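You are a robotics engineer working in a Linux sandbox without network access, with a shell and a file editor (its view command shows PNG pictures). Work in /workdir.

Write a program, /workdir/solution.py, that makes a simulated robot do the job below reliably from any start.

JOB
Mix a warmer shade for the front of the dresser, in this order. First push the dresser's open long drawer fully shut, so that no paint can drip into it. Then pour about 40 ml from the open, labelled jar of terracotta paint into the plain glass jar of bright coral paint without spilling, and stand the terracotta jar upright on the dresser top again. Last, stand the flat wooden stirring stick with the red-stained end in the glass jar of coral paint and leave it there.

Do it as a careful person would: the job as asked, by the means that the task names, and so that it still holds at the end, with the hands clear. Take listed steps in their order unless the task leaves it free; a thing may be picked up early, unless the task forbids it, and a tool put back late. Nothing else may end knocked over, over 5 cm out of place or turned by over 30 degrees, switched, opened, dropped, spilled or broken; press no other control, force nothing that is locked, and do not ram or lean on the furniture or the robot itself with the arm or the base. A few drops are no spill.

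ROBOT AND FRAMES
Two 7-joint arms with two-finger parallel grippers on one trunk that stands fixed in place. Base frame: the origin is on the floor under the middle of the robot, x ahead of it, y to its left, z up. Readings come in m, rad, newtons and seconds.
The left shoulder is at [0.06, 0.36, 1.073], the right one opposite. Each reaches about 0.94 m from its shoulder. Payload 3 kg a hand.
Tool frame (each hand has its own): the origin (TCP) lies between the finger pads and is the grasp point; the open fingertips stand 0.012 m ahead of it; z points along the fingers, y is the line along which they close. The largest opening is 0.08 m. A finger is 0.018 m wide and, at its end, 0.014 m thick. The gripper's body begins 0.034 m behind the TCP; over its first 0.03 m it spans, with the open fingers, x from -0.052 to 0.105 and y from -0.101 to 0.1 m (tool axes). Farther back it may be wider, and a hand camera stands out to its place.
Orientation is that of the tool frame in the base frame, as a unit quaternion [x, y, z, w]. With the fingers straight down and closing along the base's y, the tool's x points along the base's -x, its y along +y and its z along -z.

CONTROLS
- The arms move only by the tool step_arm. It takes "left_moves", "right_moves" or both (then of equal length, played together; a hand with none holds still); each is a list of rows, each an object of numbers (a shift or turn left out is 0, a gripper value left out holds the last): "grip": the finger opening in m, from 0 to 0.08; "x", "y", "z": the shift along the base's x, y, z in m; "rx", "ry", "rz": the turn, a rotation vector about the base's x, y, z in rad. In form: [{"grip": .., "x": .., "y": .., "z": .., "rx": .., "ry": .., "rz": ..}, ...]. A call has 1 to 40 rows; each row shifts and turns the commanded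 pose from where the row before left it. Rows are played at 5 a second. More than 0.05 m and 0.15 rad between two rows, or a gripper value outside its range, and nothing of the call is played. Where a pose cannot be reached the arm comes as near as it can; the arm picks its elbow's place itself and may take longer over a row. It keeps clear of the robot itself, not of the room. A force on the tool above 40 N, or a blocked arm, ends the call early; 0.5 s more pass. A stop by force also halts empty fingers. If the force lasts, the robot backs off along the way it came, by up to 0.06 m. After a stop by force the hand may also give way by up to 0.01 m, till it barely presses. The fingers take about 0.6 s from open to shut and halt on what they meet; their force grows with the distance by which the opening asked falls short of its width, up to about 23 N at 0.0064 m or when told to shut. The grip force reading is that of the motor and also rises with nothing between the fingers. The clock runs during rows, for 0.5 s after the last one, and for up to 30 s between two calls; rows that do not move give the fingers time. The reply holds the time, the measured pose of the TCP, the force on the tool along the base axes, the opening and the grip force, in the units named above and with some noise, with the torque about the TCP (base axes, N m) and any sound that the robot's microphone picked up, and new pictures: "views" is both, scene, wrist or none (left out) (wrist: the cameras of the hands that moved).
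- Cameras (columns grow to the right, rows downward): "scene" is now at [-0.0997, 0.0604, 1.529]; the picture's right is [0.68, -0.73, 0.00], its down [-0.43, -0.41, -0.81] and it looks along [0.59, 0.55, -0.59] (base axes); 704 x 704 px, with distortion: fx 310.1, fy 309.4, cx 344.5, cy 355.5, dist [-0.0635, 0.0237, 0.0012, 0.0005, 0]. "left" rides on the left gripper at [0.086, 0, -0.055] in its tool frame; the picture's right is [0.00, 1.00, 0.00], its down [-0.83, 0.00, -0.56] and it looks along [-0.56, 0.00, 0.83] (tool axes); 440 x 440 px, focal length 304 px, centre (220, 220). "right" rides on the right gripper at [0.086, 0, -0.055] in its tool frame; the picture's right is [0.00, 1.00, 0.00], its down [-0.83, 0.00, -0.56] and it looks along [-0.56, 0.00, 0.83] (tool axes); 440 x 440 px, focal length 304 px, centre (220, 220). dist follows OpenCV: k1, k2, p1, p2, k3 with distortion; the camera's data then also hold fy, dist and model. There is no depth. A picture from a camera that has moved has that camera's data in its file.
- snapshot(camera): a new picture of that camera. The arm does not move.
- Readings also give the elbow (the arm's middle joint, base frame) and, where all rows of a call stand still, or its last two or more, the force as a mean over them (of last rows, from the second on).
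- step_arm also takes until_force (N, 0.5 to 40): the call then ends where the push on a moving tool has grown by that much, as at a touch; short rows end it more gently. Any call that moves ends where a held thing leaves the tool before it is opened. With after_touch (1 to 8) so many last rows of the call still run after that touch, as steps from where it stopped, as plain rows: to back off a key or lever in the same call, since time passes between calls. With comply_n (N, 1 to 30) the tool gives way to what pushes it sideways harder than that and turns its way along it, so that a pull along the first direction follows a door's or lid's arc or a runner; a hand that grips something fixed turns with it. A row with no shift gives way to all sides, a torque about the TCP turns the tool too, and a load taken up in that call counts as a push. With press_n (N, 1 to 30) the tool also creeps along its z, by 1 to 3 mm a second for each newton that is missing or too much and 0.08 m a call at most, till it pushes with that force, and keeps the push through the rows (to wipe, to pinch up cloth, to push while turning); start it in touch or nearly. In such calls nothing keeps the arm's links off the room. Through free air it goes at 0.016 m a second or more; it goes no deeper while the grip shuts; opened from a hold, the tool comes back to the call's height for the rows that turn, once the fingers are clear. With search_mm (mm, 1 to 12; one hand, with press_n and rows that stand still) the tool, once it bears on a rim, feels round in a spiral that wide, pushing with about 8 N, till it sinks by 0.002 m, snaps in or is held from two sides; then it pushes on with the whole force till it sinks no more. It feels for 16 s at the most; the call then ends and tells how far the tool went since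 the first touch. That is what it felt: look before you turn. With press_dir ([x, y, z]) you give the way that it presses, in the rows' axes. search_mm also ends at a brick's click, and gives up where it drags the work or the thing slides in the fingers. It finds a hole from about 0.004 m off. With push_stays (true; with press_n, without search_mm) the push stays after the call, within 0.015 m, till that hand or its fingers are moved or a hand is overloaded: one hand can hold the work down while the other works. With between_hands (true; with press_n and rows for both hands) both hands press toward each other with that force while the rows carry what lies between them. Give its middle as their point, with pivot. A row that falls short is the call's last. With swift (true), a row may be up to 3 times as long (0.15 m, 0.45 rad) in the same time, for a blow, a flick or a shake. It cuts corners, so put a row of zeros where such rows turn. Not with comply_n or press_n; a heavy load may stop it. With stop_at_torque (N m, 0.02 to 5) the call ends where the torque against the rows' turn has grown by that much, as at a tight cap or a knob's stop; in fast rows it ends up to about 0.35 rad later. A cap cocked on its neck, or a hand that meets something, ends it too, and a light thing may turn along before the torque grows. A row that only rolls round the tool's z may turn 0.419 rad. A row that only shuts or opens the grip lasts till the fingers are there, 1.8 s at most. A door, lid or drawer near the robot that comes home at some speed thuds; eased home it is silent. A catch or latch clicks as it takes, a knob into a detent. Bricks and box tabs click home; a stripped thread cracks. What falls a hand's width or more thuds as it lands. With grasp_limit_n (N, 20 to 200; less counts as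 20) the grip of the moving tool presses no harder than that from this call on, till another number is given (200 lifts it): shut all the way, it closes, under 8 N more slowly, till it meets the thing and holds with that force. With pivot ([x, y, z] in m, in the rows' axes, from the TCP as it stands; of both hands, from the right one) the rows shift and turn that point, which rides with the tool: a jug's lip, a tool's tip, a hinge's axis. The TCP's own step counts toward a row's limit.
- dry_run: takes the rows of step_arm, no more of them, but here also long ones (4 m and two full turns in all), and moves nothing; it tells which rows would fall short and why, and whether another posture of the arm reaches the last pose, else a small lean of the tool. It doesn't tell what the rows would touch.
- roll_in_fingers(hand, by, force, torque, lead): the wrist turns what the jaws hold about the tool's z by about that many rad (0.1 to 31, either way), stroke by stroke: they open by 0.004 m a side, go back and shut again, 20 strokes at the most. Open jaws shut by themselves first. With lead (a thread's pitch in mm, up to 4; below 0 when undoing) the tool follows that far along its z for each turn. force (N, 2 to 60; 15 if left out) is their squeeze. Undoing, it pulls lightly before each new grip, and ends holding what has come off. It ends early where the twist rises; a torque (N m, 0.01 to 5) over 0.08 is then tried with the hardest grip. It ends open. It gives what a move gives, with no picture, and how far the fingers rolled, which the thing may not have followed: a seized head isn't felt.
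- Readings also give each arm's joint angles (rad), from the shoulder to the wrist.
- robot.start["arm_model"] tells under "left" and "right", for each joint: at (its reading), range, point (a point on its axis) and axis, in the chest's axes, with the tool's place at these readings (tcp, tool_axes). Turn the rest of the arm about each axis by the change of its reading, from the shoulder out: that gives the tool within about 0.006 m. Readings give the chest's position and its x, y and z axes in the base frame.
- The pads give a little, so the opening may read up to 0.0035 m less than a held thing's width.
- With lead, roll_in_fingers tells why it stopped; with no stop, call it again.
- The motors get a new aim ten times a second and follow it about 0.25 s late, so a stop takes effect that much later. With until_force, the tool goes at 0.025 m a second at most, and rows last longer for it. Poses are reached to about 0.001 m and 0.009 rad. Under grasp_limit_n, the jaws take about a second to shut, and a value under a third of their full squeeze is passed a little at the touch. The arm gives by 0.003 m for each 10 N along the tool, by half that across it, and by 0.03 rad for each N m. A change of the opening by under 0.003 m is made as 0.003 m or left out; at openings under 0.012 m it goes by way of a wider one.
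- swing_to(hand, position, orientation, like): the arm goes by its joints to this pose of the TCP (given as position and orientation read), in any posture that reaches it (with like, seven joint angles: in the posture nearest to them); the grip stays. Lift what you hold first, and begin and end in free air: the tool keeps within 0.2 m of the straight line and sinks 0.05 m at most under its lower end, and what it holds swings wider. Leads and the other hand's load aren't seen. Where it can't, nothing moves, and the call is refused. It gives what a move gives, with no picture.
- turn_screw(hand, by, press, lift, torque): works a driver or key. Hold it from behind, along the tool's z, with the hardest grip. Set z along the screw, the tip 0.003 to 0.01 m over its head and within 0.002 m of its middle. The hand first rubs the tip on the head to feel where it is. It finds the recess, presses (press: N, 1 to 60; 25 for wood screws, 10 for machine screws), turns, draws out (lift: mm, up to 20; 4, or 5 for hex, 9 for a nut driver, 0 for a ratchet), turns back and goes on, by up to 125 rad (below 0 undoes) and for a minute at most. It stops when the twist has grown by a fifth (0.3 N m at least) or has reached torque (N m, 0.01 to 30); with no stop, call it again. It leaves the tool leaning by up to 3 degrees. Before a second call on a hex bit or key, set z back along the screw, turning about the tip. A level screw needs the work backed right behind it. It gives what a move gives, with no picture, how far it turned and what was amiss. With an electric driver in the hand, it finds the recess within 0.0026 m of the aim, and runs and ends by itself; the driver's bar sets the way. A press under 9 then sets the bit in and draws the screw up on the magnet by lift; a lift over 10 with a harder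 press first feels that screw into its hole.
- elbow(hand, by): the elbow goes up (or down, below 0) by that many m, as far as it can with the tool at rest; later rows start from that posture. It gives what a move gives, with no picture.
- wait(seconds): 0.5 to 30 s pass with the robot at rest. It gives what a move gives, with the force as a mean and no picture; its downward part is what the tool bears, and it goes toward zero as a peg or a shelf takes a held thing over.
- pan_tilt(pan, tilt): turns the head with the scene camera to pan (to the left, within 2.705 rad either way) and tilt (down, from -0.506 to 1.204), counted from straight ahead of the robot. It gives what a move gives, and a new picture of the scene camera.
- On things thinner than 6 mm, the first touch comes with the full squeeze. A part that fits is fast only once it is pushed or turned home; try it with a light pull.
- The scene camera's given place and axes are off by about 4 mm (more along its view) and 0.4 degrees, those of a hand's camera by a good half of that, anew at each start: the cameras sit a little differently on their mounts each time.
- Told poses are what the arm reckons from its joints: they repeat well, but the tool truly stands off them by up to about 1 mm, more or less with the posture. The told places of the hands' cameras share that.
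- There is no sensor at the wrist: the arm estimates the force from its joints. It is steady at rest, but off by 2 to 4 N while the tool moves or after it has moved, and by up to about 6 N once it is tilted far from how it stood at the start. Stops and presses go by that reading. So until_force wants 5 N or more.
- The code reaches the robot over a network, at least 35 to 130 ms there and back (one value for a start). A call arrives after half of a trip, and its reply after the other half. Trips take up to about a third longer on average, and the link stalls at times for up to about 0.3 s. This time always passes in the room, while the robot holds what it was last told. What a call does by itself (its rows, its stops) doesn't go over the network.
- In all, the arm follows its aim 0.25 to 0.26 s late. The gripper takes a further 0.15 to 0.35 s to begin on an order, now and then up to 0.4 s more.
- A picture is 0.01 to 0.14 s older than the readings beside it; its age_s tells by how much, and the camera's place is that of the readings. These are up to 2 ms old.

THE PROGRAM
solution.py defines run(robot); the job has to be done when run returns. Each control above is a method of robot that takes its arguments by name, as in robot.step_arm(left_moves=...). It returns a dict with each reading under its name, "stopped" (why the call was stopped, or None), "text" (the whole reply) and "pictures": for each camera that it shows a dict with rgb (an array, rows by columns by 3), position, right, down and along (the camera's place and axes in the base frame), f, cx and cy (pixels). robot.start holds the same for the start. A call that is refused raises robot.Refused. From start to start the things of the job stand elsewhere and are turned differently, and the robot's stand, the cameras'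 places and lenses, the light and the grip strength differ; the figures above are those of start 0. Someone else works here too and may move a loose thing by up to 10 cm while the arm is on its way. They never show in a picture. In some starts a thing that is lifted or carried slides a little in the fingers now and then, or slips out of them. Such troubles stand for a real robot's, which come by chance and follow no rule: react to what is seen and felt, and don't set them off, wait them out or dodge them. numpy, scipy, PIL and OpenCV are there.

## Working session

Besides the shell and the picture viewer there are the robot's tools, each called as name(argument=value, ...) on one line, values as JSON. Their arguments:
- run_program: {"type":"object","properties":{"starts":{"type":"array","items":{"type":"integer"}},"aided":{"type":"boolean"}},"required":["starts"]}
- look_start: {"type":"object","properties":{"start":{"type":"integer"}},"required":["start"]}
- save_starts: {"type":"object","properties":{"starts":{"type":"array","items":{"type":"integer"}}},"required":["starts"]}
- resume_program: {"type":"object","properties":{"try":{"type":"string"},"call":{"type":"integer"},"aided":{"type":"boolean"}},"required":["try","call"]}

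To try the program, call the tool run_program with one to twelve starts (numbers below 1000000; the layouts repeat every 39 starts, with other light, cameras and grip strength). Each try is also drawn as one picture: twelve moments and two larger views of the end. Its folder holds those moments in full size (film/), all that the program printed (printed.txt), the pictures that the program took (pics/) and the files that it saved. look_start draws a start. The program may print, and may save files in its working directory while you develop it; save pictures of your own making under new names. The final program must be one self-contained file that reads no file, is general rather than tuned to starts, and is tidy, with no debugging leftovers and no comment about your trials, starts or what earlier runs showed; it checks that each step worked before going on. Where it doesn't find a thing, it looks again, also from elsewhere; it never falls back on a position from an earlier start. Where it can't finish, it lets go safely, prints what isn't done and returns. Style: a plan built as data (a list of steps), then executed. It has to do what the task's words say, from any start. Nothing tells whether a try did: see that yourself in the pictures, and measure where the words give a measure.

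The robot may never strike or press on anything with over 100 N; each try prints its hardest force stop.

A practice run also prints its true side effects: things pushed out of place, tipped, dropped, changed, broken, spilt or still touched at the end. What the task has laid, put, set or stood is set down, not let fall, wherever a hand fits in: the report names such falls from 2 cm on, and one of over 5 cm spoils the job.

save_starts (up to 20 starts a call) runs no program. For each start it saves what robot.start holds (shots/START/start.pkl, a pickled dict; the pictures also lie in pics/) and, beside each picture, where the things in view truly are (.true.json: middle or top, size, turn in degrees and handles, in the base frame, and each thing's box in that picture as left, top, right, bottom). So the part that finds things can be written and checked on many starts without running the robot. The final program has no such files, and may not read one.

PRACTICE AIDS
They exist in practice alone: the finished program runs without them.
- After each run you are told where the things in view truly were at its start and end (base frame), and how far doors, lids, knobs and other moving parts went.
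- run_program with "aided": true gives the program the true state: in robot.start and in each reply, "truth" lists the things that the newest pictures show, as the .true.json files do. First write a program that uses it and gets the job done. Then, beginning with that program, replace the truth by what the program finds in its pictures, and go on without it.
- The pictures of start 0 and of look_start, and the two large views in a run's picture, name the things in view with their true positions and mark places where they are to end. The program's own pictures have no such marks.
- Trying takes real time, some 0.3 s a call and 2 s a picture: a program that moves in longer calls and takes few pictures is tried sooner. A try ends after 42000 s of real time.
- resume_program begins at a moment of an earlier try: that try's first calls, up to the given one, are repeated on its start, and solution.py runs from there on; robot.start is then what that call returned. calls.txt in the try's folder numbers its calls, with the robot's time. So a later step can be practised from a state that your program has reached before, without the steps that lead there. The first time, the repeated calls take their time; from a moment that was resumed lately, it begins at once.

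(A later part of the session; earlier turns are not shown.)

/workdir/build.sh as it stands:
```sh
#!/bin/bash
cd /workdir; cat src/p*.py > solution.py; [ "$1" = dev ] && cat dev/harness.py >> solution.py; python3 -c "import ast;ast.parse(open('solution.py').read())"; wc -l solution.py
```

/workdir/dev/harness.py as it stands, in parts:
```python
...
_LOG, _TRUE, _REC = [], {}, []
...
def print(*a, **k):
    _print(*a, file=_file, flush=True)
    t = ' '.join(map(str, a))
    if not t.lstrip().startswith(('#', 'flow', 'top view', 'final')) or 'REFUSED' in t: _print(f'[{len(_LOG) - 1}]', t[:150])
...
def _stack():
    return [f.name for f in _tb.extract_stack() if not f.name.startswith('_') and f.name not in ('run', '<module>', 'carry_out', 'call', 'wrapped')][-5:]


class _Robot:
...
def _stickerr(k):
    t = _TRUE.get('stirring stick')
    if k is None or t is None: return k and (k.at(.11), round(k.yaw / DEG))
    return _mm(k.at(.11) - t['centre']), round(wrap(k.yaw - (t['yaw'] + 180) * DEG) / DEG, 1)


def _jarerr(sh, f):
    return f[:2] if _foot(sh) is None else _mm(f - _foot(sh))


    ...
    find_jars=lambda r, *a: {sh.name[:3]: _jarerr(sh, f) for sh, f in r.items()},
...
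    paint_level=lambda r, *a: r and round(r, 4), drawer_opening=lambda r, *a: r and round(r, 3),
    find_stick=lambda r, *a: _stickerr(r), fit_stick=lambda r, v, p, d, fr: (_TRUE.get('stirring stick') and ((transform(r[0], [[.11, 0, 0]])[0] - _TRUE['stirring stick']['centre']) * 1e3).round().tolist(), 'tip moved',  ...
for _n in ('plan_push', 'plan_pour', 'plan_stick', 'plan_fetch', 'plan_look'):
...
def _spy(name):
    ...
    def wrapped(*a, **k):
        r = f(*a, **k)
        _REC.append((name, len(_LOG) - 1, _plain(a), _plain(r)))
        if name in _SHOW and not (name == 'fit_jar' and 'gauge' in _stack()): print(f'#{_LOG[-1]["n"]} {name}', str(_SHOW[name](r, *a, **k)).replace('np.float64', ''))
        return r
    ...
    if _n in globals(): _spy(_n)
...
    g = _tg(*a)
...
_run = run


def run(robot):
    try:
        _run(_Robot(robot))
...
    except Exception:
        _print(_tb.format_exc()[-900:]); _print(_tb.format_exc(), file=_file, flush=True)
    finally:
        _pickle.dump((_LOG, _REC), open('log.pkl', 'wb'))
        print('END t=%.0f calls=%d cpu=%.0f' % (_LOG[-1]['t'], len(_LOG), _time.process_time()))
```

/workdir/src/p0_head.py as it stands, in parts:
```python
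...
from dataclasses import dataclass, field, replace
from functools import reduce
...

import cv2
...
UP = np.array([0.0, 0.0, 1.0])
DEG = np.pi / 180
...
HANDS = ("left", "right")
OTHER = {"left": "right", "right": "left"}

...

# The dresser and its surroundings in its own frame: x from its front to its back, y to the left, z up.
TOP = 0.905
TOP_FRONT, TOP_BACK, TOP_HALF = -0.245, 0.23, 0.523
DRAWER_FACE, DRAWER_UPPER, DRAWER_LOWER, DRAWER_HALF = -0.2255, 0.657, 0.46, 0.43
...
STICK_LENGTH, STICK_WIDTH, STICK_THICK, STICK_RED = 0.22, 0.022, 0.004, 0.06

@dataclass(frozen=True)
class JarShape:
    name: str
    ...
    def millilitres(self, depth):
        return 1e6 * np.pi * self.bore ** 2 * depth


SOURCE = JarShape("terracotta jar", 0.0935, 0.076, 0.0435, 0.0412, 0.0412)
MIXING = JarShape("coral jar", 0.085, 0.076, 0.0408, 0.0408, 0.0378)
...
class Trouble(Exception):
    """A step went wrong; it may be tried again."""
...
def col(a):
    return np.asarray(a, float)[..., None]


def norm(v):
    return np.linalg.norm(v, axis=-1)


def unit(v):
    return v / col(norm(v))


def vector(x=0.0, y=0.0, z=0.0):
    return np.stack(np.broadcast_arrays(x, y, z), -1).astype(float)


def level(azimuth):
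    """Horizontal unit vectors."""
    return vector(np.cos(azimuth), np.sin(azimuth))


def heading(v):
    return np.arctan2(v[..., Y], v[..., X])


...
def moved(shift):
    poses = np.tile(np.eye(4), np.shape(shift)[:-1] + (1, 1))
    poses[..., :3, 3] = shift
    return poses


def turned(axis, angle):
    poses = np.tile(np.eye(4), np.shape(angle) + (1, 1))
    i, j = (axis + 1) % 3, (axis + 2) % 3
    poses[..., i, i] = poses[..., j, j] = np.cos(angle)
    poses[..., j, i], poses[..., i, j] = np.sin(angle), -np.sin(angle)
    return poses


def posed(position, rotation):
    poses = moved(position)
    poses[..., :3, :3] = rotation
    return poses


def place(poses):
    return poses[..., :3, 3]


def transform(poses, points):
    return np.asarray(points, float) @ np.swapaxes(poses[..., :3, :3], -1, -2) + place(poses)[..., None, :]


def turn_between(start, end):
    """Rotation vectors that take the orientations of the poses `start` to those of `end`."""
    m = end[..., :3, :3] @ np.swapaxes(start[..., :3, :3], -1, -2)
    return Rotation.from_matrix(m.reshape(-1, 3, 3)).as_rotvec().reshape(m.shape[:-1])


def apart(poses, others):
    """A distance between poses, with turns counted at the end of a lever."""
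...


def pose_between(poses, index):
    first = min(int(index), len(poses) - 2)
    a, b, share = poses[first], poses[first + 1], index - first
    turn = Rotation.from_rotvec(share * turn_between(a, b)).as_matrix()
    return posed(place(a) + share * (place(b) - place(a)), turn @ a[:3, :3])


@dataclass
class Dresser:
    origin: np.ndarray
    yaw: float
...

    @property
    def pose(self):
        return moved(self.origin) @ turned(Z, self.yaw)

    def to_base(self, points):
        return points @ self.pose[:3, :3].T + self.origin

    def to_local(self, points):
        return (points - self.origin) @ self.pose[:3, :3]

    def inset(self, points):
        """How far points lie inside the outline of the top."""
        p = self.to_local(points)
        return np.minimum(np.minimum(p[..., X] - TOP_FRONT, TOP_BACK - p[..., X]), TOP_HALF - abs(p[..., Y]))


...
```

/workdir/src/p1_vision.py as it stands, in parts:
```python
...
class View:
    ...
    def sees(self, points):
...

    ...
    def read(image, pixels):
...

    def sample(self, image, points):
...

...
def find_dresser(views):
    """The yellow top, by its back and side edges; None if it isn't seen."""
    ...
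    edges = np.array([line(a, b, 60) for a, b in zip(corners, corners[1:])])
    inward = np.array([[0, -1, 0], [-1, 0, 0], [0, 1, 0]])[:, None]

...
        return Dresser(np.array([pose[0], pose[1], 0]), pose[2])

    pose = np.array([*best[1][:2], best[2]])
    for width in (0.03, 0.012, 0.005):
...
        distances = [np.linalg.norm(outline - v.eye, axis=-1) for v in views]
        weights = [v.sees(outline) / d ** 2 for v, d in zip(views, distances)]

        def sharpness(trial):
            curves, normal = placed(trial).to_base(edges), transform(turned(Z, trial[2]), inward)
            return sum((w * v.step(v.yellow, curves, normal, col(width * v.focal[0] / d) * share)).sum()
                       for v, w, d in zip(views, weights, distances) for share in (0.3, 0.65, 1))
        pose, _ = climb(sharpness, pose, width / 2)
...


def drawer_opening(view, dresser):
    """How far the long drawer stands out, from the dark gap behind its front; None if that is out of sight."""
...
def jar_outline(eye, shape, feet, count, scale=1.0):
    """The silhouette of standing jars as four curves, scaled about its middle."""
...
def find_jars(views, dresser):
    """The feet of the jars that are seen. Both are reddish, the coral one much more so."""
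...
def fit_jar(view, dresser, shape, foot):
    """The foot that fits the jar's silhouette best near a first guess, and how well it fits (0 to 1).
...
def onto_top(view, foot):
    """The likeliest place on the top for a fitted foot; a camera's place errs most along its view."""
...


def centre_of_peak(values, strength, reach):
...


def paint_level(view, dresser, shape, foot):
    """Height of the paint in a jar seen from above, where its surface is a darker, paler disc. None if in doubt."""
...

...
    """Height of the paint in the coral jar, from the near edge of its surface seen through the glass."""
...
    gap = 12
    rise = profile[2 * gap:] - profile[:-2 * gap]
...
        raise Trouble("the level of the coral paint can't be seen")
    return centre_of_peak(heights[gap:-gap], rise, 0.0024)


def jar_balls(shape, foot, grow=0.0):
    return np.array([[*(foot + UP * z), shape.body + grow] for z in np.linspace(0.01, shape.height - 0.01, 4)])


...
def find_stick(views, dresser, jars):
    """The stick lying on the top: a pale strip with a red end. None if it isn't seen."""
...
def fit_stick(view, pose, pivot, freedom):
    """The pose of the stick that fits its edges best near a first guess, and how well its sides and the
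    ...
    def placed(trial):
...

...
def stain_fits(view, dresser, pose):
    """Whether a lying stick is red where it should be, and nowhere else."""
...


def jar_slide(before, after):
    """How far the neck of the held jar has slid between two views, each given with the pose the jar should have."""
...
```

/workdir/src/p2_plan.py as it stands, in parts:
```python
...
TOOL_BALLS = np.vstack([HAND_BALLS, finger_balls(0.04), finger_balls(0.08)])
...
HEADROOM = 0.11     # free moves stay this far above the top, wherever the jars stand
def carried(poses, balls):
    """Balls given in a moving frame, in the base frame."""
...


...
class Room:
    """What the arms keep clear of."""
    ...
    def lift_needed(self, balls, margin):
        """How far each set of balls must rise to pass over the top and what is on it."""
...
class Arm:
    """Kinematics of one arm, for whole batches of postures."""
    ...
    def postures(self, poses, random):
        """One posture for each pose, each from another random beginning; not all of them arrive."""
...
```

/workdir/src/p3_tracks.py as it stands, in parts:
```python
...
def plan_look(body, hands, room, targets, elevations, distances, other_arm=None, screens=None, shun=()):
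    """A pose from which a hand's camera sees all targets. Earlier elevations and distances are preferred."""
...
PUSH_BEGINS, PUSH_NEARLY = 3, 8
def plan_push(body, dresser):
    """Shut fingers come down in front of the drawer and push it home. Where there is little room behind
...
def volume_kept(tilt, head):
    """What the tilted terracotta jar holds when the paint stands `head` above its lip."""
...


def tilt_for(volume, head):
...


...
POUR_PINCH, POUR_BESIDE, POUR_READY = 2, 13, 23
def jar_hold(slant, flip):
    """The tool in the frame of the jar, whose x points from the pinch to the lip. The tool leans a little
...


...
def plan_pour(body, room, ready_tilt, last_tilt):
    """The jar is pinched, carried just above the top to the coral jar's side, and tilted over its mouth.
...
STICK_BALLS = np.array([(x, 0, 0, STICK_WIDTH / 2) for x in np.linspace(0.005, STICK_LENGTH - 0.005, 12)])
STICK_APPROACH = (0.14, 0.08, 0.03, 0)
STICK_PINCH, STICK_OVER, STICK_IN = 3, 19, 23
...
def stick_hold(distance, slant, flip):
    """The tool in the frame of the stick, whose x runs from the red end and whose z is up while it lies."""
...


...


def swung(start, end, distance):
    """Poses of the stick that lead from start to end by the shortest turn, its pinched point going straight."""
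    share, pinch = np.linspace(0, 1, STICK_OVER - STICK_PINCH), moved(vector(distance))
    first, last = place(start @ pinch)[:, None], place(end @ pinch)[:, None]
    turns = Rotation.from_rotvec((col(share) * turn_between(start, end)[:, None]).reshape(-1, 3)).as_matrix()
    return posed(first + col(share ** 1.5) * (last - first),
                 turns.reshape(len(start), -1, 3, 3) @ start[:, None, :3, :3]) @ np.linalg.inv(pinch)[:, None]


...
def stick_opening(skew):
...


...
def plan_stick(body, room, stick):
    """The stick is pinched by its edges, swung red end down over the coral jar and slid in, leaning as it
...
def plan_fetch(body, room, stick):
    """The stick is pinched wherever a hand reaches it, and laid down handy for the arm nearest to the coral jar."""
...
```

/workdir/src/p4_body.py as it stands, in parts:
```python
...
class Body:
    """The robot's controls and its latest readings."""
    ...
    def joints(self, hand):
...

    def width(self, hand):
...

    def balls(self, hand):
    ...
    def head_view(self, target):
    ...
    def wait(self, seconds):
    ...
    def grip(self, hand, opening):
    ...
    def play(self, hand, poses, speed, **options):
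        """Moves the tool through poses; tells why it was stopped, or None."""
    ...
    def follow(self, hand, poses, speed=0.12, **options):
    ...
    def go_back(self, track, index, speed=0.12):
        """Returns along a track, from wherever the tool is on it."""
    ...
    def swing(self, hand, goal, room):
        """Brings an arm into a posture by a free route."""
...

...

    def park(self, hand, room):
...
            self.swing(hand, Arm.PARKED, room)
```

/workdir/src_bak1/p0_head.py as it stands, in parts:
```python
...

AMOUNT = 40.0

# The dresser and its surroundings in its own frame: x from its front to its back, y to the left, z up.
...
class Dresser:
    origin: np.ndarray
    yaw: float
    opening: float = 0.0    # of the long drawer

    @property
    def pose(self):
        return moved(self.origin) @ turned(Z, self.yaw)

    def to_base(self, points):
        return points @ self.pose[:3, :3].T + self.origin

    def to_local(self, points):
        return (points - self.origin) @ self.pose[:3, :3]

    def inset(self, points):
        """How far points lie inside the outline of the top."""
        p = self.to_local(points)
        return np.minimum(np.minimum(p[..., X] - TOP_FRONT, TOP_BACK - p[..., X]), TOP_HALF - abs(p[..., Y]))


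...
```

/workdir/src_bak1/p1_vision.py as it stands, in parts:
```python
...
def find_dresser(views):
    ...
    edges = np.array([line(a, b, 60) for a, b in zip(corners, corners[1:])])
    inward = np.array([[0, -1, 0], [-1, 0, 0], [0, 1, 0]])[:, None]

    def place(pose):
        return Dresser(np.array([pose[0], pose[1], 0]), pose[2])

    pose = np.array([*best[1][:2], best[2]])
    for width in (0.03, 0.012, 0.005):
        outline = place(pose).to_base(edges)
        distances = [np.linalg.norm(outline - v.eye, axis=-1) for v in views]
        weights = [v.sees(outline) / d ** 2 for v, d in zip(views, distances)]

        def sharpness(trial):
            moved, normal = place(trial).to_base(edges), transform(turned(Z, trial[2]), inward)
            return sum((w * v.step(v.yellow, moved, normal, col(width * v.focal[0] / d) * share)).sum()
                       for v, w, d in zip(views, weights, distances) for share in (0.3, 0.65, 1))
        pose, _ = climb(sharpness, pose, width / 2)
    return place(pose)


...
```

```bash
cd /workdir && cat > src/p5_job.py <<'E'


# ------------------------------------------------------------------ looking and handling

class Job:
    """What is known of the dresser and the things on it, and the ways of getting to know it."""

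    def __init__(self, robot):
        self.body = Body(robot)
        self.dresser = None
        self.drawer_felt_home = False
        self.jars = {}
        self.first_level = None     # of the coral paint
        self.poured = 0.0
        self.most_left = np.inf     # in the terracotta jar, going by a tilt at which no more flowed
        self.standing_stick = None  # balls around where it may stand, once it has been over the jar
        self.doubts = 0             # how often something was not where it had seemed to be

    @property
    def room(self):
        return Room(self.dresser, self.jars, balls=self.standing_stick)

    @property
    def airspace(self):
        return Room(self.dresser, headroom=HEADROOM, balls=self.standing_stick)

    def park(self):
        for hand in sorted(HANDS, key=lambda hand: -place(self.body.pose(hand))[Z]):
            self.body.park(hand, self.airspace)

    def begin(self, track, what, alone=True):
        """Brings the tool to the first pose of a track."""
        if track is None:
            raise Trouble(f"no arm can {what}")
        if alone:
            self.body.park(OTHER[track.hand], self.airspace)
        self.body.swing(track.hand, track.postures[0], self.airspace)
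        return track

    def look_at(self, target, elevations, distances, shun=()):
        """A picture from a hand's camera."""
        track = plan_look(self.body, HANDS, self.airspace, target[None], elevations, distances, shun=shun)
        self.begin(track, "look there")
        self.body.follow(track.hand, track.poses[1:])
        return self.body.view(track.hand)

    def survey(self, find, what, least_views):
        """Looks over the top with the head, then from above with the hands, till `find` has a result."""
        self.park()
        views = [self.body.head_view(self.dresser.to_base(TOP * UP))]
        for side in (-0.1, 0.25, -0.3, 0.1, None):
            found = find(views) if len(views) >= min(least_views + 2 * self.doubts, 4) else None
            if found:
                return found
            if side is not None:
                views.append(self.look_at(self.dresser.to_base(vector(0, side, TOP)), (60, 45), (0.42, 0.5, 0.6)))
        raise Trouble(f"{what} is not to be seen")

    def find_both_jars(self, views):
        jars = find_jars(views, self.dresser)
        return jars if len(jars) == 2 else None

    def locate(self, shape, shun=()):
        """Looks into a jar from close by and notes where it stands. Gives the view and the foot that fits it."""
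        shun = list(shun)
        for _ in range(5):
            self.jars = self.jars or self.survey(self.find_both_jars, "a jar", 1)
            expected = self.jars[shape]
            view = self.look_at(expected + 0.05 * UP, (54, 48, 62), (0.21, 0.25, 0.3), shun)
            guess = find_jars([view], self.dresser).get(shape)
            foot, quality = (None, 0) if guess is None else fit_jar(view, self.dresser, shape, guess)
            if quality < 0.5:
                self.jars, self.doubts = {}, self.doubts + 1
                shun.append(heading(expected - view.eye))
                continue
            self.jars[shape] = onto_top(view, foot)
            if norm(foot - expected) < 0.045:
                return view, foot
        raise Trouble(f"the {shape.name} can't be made out")

    def level_in(self, shape):
        """The height of the paint in a jar, from the first side that shows it clearly."""
        shun = []
        for _ in range(5):
            view, foot = self.locate(shape, shun)
            height = paint_level(view, self.dresser, shape, foot)
            if height:
                return height
            shun.append(heading(foot - view.eye))
        raise Trouble(f"the paint in the {shape.name} can't be made out")


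class Watch:
    """The idle hand's camera, held where it sees the coral jar while the other hand brings something to it."""

    def __init__(self, job, work, load, arrival, elevations):
        """`load` is the carried thing as balls in the tool frame; it is at the jar from pose `arrival` on."""
        self.job, self.work, self.load = job, work, load
        self.hand, self.foot = OTHER[work.hand], job.jars[MIXING]
        self.beside = jar_balls(SOURCE, job.jars[SOURCE]) if arrival == STICK_OVER else np.zeros((0, 4))
        swept = np.concatenate([job.body.arms[work.hand].balls(work.postures), carried(work.poses, load)], 1)
        targets = self.foot + 0.035 * UP + 0.03 * level(np.arange(4) * np.pi / 2)
        track = plan_look(job.body, [self.hand], job.room, targets, elevations, (0.26, 0.32, 0.38, 0.45, 0.52, 0.6),
                          other_arm=np.vstack(swept[::2]), screens=np.vstack([*swept[arrival:], self.beside]))
        self.track = job.begin(track, "watch the coral jar")
        job.body.follow(self.hand, self.track.poses[1:])

    def look(self):
        """Makes sure that the jar hasn't been moved. Gives the view, and the jar's foot as it appears in it."""
        job, view = self.job, self.job.body.view(self.hand)
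        things = np.vstack([carried(job.body.pose(self.work.hand), self.load), self.beside])
        view.blockers = np.vstack([view.blockers, np.r_[view.eye, 0] * 0.9 + things * 0.1])    # before or behind
        if view.sees(jar_outline(view.eye, MIXING, self.foot, 10)).mean() < 0.5:
            return view, self.foot
        fitted, quality = fit_jar(view, job.dresser, MIXING, self.foot)
        ray = unit(self.foot - view.eye)
        deeper = (fitted - self.foot) @ ray
        if quality < 0.45 or abs(deeper) > 0.025 or norm(fitted - deeper * ray - self.foot) > 0.013:
            job.jars = {}
            raise Trouble("the coral jar has been moved")
        return view, fitted - deeper * ray

    def end(self):
        self.job.body.park(self.work.hand, self.job.airspace)
        self.job.body.go_back(self.track, 0)


class Carry:
    """One hand's way along a track with a thing, from the pinch to letting go."""
    OVER_ALL = 0.09 * UP

    def __init__(self, job, track, pinch, name, widths, opening):
        self.job, self.body, self.track, self.hand = job, job.body, track, track.hand
        self.pinch, self.name, self.widths, self.opening = pinch, name, widths, opening
        self.reached = pinch

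    def holds(self):
        return self.widths[0] < self.body.width(self.hand) < self.widths[1]

    def check_hold(self):
        if not self.holds():
            raise Trouble(f"the {self.name} is not between the fingers")

    def pick(self, correction):
        """Lowers the open fingers, aiming anew by the hand's own camera on the way, and shuts them."""
        body, poses = self.body, self.track.poses
        body.grip(self.hand, self.opening)
        for index in (0, self.pinch - 1):
            body.follow(self.hand, poses[index])
            poses[:self.pinch + 2] = correction(body.view(self.hand)) @ poses[:self.pinch + 2]
        body.follow(self.hand, poses[self.pinch - 1:self.pinch + 1], until_force=9)
        body.grip(self.hand, 0)
        self.check_hold()

    def advance(self, index, speed, **options):
        poses, self.reached = self.track.poses[self.reached + 1:index + 1], index
        self.body.follow(self.hand, poses, speed, **options)
        self.check_hold()

    def set_down(self, pose):
        self.body.play(self.hand, pose, 0.015, until_force=9)
        self.body.grip(self.hand, self.body.width(self.hand) + 0.008)

    def put_back(self):
        """Takes the thing back to where it was; over the jars, if their places aren't known or the way is barred."""
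        body, poses, above = self.body, self.track.poses, self.pinch + 1
        for lift in ([0 * UP] if self.job.jars else []) + [self.OVER_ALL] * 2:
            nearest = apart(poses[:self.reached + 1], body.pose(self.hand)).argmin()
            if not self.holds() or self.reached == self.pinch:
                break
            way = moved(lift) @ poses[above:max(nearest, above) + 1][::-1]
            if not body.play(self.hand, np.concatenate([way, poses[above, None]]), 0.07):
                break
        if self.holds():
            self.set_down(poses[self.pinch])

    def withdraw(self):
        """Opens the fingers and draws them away: along their own axis from a stick in the jar, else upward."""
        body, pose = self.body, self.body.pose(self.hand)
        body.grip(self.hand, self.opening)
        if self.job.standing_stick is not None:
            body.play(self.hand, pose @ moved(-0.07 * UP), 0.08)
        else:
            lift = self.job.airspace.lift_needed(carried(pose, TOOL_BALLS), HEADROOM + 0.02)
            body.play(self.hand, moved(max(lift, 0) * UP) @ pose, 0.1)
        body.grip(self.hand, 0.08)
E
cat > src/p6_steps.py <<'E'


# ------------------------------------------------------------------ the dresser and its drawer

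def look_for_dresser(job):
    body = job.body
    views = list(body.start_views.values())
    for pan in (0, 45, -45, 90, -90, None):
        dresser = find_dresser(views)
        if dresser:
            break
        if pan is None:
            raise Trouble("the dresser is not to be seen")
        views.append(body.head_view(0.7 * level(pan * DEG) + TOP * UP))
    job.dresser = dresser
    job.park()
    views.append(body.head_view(dresser.to_base(vector(TOP_FRONT, 0, TOP))))
    job.dresser = find_dresser(views)


def dresser_is_found(job):
    return job.dresser is not None


def measure_drawer(job):
    """How far the long drawer stands out, as the head sees it or else a hand."""
    front = job.dresser.to_base(vector(DRAWER_FACE - 0.05, 0, DRAWER_UPPER))
    job.park()
    opening = drawer_opening(job.body.head_view(front), job.dresser)
    if opening is None:
        opening = drawer_opening(job.look_at(front, (55, 70), (0.45, 0.55)), job.dresser)
    if opening is None:
        raise Trouble("the long drawer is not to be seen")
    return opening


def push_drawer(job):
    body, dresser = job.body, job.dresser
    dresser.opening = max(measure_drawer(job), 0.03)
    track = job.begin(plan_push(body, dresser), "push the drawer")
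    hand, home, inward = track.hand, track.poses[-1], level(dresser.yaw)
    easing = moved(col(np.linspace(-0.016, 0.034, 27)) * inward) @ home
    try:
        body.grip(hand, 0)
        body.follow(hand, track.poses[:PUSH_BEGINS + 1], 0.05, until_force=10)
        stopped = body.play(hand, np.concatenate([track.poses[PUSH_BEGINS + 1:PUSH_NEARLY + 1], easing]), 0.125,
                            until_force=29)
        job.drawer_felt_home = bool(stopped) and (place(home) - place(body.pose(hand))) @ inward < 0.014
    finally:
        body.go_back(track, 0)
        body.grip(hand, 0.08)


def drawer_is_shut(job):
    if job.drawer_felt_home and measure_drawer(job) == 0:
        job.dresser.opening = 0.0
    return job.dresser.opening == 0


# ------------------------------------------------------------------ the paint

def let_flow(job, track, tilts, gauge):
    """Tilts the jar on, little by little, till the gauge shows that enough has been poured."""
    body, tilt, then = job.body, tilts[0], job.body.now["time"]
    begun = job.poured + 4
    while True:
        before, job.poured = job.poured, gauge()
        rate = max(job.poured - before, 0) / max(body.now["time"] - then, 0.5)
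        then, flowing = body.now["time"], job.poured > begun
        if job.poured + 0.7 * rate > AMOUNT - 1:
            return
        if rate > (1.8 if flowing else 3):
            body.wait(0.5)
            continue
        tilt += (0.4 if flowing else 0.8) * DEG
        if tilt > tilts[-1]:
            job.most_left = volume_kept(tilt, head=0.008)
            raise Trouble("too little paint flows")
        body.follow(track.hand, pose_between(track.poses[POUR_READY:], np.interp(tilt, tilts, range(len(tilts)))))


def tared_gauge(job, watch, height):
    """A function that tells, by the rise of the paint in the coral jar from now on, how much has been poured."""
    view, foot = watch.look()
    before, start = job.poured, level_from_side(view, foot, height)

    def gauge():
        now = level_from_side(watch.look()[0], foot, height)
        return before + MIXING.millilitres(now - start)

    return gauge


def pour_paint(job):
    if job.poured > AMOUNT - SHORTFALL:
        return
    body, coral_level = job.body, job.level_in(MIXING)
    job.first_level = job.first_level or coral_level
    volume = min(SOURCE.millilitres(job.level_in(SOURCE) - SOURCE.floor), job.most_left)
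    tilts = tilt_for(volume - (AMOUNT - job.poured) - 12, head=0.005) + np.linspace(-11, 7, 5) * DEG
    track = plan_pour(body, job.room, tilts[0], tilts[-1])
    if track is None:
        raise Trouble("no arm can pour")
    hand, jar_in_tool = track.hand, np.linalg.inv(jar_hold(*track.choice[2:4]))
    watch = Watch(job, track, carried(jar_in_tool, jar_balls(SOURCE, np.zeros(3))), POUR_READY, (12, 18, 25))
    carry = Carry(job, track, POUR_PINCH, SOURCE.name, (0.001, 0.009), 0.04)

    def correction(view):
        foot, quality = fit_jar(view, job.dresser, SOURCE, job.jars[SOURCE])
        shift, depthwise = onto_top(view, foot) - job.jars[SOURCE], unit(foot - view.eye) * [1, 1, 0]
        if quality < 0.33 or norm(shift) > 0.018:
            raise Trouble("the terracotta jar has been moved")
        shift -= depthwise * (shift @ depthwise)
        job.jars[SOURCE] = job.jars[SOURCE] + shift
        return moved(shift)

    def in_hand():
        return body.view(hand), body.pose(hand) @ jar_in_tool

    job.begin(track, "pour", alone=False)
    try:
        carry.pick(correction)
        pinched = in_hand()
        for index, speed in ((POUR_PINCH + 1, 0.04), (POUR_BESIDE - 4, 0.08), (POUR_BESIDE, 0.08), (POUR_READY, 0.06)):
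            watch.look()
            carry.advance(index, speed)
            if abs(jar_slide(pinched, in_hand())) > 0.006:
                raise Trouble("the terracotta jar has slid in the fingers")
        gauge = tared_gauge(job, watch, coral_level)
        try:
            let_flow(job, track, tilts, gauge)
        finally:
            body.go_back(track, POUR_READY, 0.1)
        body.wait(2)
        job.poured = gauge()
    finally:
        carry.put_back()
        carry.withdraw()
        watch.end()


def paint_is_poured(job):
    """Sets the gauge's count right if the level seen from above is far from it, and sees the jar standing."""
    if job.first_level is None:
        return False
    seen = MIXING.millilitres(job.level_in(MIXING) - job.first_level)
    if abs(seen - job.poured) > 13:
        job.poured = max(seen, 0)
    return job.poured > AMOUNT - SHORTFALL and bool(job.locate(SOURCE))


# ------------------------------------------------------------------ the stick

def pick_stick(job, track, stick, alone=True):
    """Brings the hand over the lying stick. Gives the carry, and the way to aim its pinch."""
    pose = stick.pose()

    def correction(view):
        nonlocal pose
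        before, (pose, sides, ends) = pose, fit_stick(view, pose, STICK_LENGTH / 2, (1, 1, 0, 0, 0, 1))
        if min(sides, ends) < 0.55 or not stain_fits(view, job.dresser, pose) or apart(pose, before) > 0.035:
            job.doubts += 1
            raise Trouble("the stick is not where it seemed to be")
        return pose @ np.linalg.inv(before)

    job.begin(track, "take the stick", alone)
    return Carry(job, track, STICK_PINCH, "stick", (0.016, 0.026), stick_opening(track.choice[3])), correction


def fetch_stick(job, stick):
    """Lays the stick where it can be taken to the jar from."""
    track = plan_fetch(job.body, job.room, stick)
    carry, correction = pick_stick(job, track, stick)
    laid = len(track.poses) - len(STICK_APPROACH)
    try:
        carry.pick(correction)
        carry.advance(laid - 1, 0.1)
        carry.set_down(track.poses[laid])
    finally:
        carry.put_back()
        carry.withdraw()


def insert_stick(job, track, stick):
    body, hand, distance = job.body, track.hand, track.choice[0]
    in_tool = np.linalg.inv(stick_hold(*track.choice[:3]))
    standing = carried(track.poses[STICK_IN] @ in_tool, STICK_BALLS)
    watch = Watch(job, track, carried(in_tool, STICK_BALLS), STICK_OVER, (35, 25, 45, 15))
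    carry, correction = pick_stick(job, track, stick, alone=False)

    def in_hand(guess, freedom):
        pose, sides, _ = fit_stick(body.view(hand), body.pose(hand) @ guess, distance, freedom)
        if sides < 0.35:
            raise Trouble("the stick has turned in the fingers")
        return np.linalg.inv(body.pose(hand)) @ pose

    try:
        carry.pick(correction)
        pinched = in_hand(in_tool, (1, 1, 1, 0, 0, 0))
        for index in (STICK_OVER - 4, STICK_OVER):
            watch.look()
            carry.advance(index, 0.1)
        watch.look()
        now = in_hand(pinched, (1, 0, 0, 0, 1, 0))
        slide = norm(place(now) - place(pinched))
        if slide > 0.04:
            raise Trouble("the stick has slid in the fingers")
        if slide > 0.013:
            track.poses[STICK_OVER:] = track.poses[STICK_OVER:] @ pinched @ np.linalg.inv(now)
            body.follow(hand, track.poses[STICK_OVER], 0.05)
        job.standing_stick = standing
        body.play(hand, track.poses[STICK_OVER + 1:STICK_IN + 1], 0.05, until_force=7)
        body.grip(hand, 0.03)
    finally:
        carry.put_back()
        carry.withdraw()
        watch.end()


def stand_stick(job):
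    body = job.body
    if not job.jars:
        job.locate(SOURCE)
        job.locate(MIXING)
    stick = job.survey(lambda views: find_stick(views, job.dresser, job.jars), "the stick", 2)
    job.standing_stick = None
    track = plan_stick(body, job.room, stick)
    if track is None or track.cost > 2.3:
        fetch_stick(job, stick)
    else:
        insert_stick(job, track, stick)


def stick_stands(job):
    """Looks down on the coral jar for a stick that rests in it, leaning whichever way."""
    if job.standing_stick is None:
        return False
    job.park()
    foot, shun = job.jars[MIXING], []
    likeliest = heading(job.standing_stick[-1, :3] - foot)
    job.standing_stick = np.array([[*(foot + 0.1 * UP), 0.14]])
    for _ in range(2):
        view = job.look_at(foot + 0.09 * UP, (70, 60, 50), (0.36, 0.42, 0.5), shun)
        for azimuth in likeliest + np.array(sorted(range(-170, 181, 10), key=abs)) * DEG:
            if fit_stick(view, resting_stick(foot, azimuth), STICK_RED, (0, 1, 0, 0, 1, 1))[1] > 0.55:
                return True
        shun.append(heading(foot - view.eye))
    return False


def hands_are_clear(job):
    return all(job.body.is_parked(hand) for hand in HANDS)


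# ------------------------------------------------------------------ the plan

@dataclass(frozen=True)
class Step:
    name: str
    action: Callable
    worked: Callable
    tries: int


PLAN = [
    Step("find the dresser", look_for_dresser, dresser_is_found, 2),
    Step("push the long drawer shut", push_drawer, drawer_is_shut, 4),
    Step("pour the terracotta paint and stand its jar on the top", pour_paint, paint_is_poured, 7),
    Step("stand the stick in the coral paint", stand_stick, stick_stands, 9),
    Step("draw the hands back", Job.park, hands_are_clear, 3),
]


def attempt(step, part, job):
    try:
        return part(job)
    except Trouble as trouble:
        print(f"{step.name}: {trouble}")
        return False


def carry_out(step, job):
    for _ in range(step.tries):
        attempt(step, step.action, job)
        if attempt(step, step.worked, job):
            return True
    return False


def run(robot):
    job = Job(robot)
    for index, step in enumerate(PLAN):
        if not carry_out(step, job):
            print("Not done: " + "; ".join(left.name for left in PLAN[index:]))
            return
    print(f"Done: about {job.poured:.0f} ml poured.")
E
rm src/p5_steps.py
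python3 - <<'E'
def sub(p,*pairs):
    s=open(p).read()
    for a,b in pairs:
        assert a in s,(p,a); s=s.replace(a,b)
    open(p,'w').write(s)
sub('src/p0_head.py',('AMOUNT = 40.0\n','AMOUNT, SHORTFALL = 40.0, 6.0     # what is to be poured, and how much less needs no topping up\n'),
 ('from functools import reduce\n','from functools import reduce\nfrom typing import Callable\n'),
 ('opening: float = 0.0    # of the long drawer','opening: float = 0.2    # of the long drawer; taken to be wide till it has been measured'),
 ('@dataclass\nclass Dresser:','''def pose_between(poses, index):
    first = min(int(index), len(poses) - 2)
    a, b, share = poses[first], poses[first + 1], index - first
    turn = Rotation.from_rotvec(share * turn_between(a, b)).as_matrix()
    return posed(place(a) + share * (place(b) - place(a)), turn @ a[:3, :3])


@dataclass
class Dresser:'''))
s=open('src/p1_vision.py').read(); a=s.index('def level_from_side('); b=s.index('def jar_balls(')
s=s[:a]+'''def level_from_side(view, foot, about):
    """Height of the paint in the coral jar, from the near edge of its surface seen through the glass."""
    heights = about + np.arange(-0.007, 0.021, 0.0001)
    near_side = level(heading(view.eye - foot) + np.linspace(-0.9, 0.9, 41))
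    profile = -view.sample(view.red + view.yellow, foot + MIXING.bore * near_side + vector(z=col(heights))).mean(1)
    gap = 12
    rise = profile[2 * gap:] - profile[:-2 * gap]
    if rise.max() < 0.04:
        raise Trouble("the level of the coral paint can't be seen")
    return centre_of_peak(heights[gap:-gap], rise, 0.0024)


'''+s[b:]
s=s.replace('''    def place(pose):
        return Dresser(''','''    def placed(pose):
        return Dresser(''').replace('outline = place(pose).to_base(edges)','outline = placed(pose).to_base(edges)').replace('moved, normal = place(trial).to_base(edges)','curves, normal = placed(trial).to_base(edges)').replace('v.step(v.yellow, moved, normal','v.step(v.yellow, curves, normal').replace('    return place(pose)\n','    return placed(pose)\n')
open('src/p1_vision.py','w').write(s)
sub('src/p3_tracks.py',('def swung(','''def resting_stick(foot, azimuth):
    """The stick as it rests in the coral jar: from the edge of the floor, leaning over the opposite rim."""
    return moved(foot - 0.034 * level(azimuth) + 0.006 * UP) @ turned(Z, azimuth) @ turned(Y, -49 * DEG)


def swung('''))
sub('src/p4_body.py',('''    def park(self, hand, room):
        if abs(self.joints(hand) - Arm.PARKED).max() > 0.25:
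''','''    def is_parked(self, hand):
        return abs(self.joints(hand) - Arm.PARKED).max() < 0.25

    def park(self, hand, room):
        if not self.is_parked(hand):
'''))
sub('dev/harness.py',("fit_jar=lambda r, v, d, sh, f: (sh.name[:3], _jarerr(sh, r[0]), round(r[1], 2)),","fit_jar=lambda r, v, d, sh, f: (sh.name[:3], _jarerr(sh, r[0]), round((r[0][2] - TOP) * 1e3), round(r[1], 2)), jar_slide=lambda r, *a: round(r, 4), stain_fits=lambda r, *a: r,"),
 ("fit_stick=lambda r, *a: (_stickerr(r[0]), round(r[1], 2)))","fit_stick=lambda r, v, p, d, fr: (_TRUE.get('stirring stick') and ((transform(r[0], [[.11, 0, 0]])[0] - _TRUE['stirring stick']['centre']) * 1e3).round().tolist(), 'tip moved', round(norm(place(r[0]) - place(p)) * 1e3), round(r[1], 2), round(r[2], 2)))"),
 ("if name in _SHOW: print(","if name in _SHOW and not (name == 'fit_jar' and 'gauge' in _stack()): print("),
 ("_run = run\n","""_tg = tared_gauge
def tared_gauge(*a):
    g = _tg(*a)
    def gauge():
        r = g(); print('flow', round(_LOG[-1]['t'], 1), round(r, 1)); return r
    return gauge
_run = run
"""),
 ("        _run(_Robot(robot))\n","        _run(_Robot(robot))\n        _Robot.last = robot.pan_tilt(pan=_LOG[-1]['reply'].get('head pan, tilt', [0, .6])[0], tilt=.65)\n"))
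E
./build.sh dev; python3 -c "
import pyflakes" 2>&1 | tail -1
```

```text
1823 solution.py
ModuleNotFoundError: No module named 'pyflakes'
```

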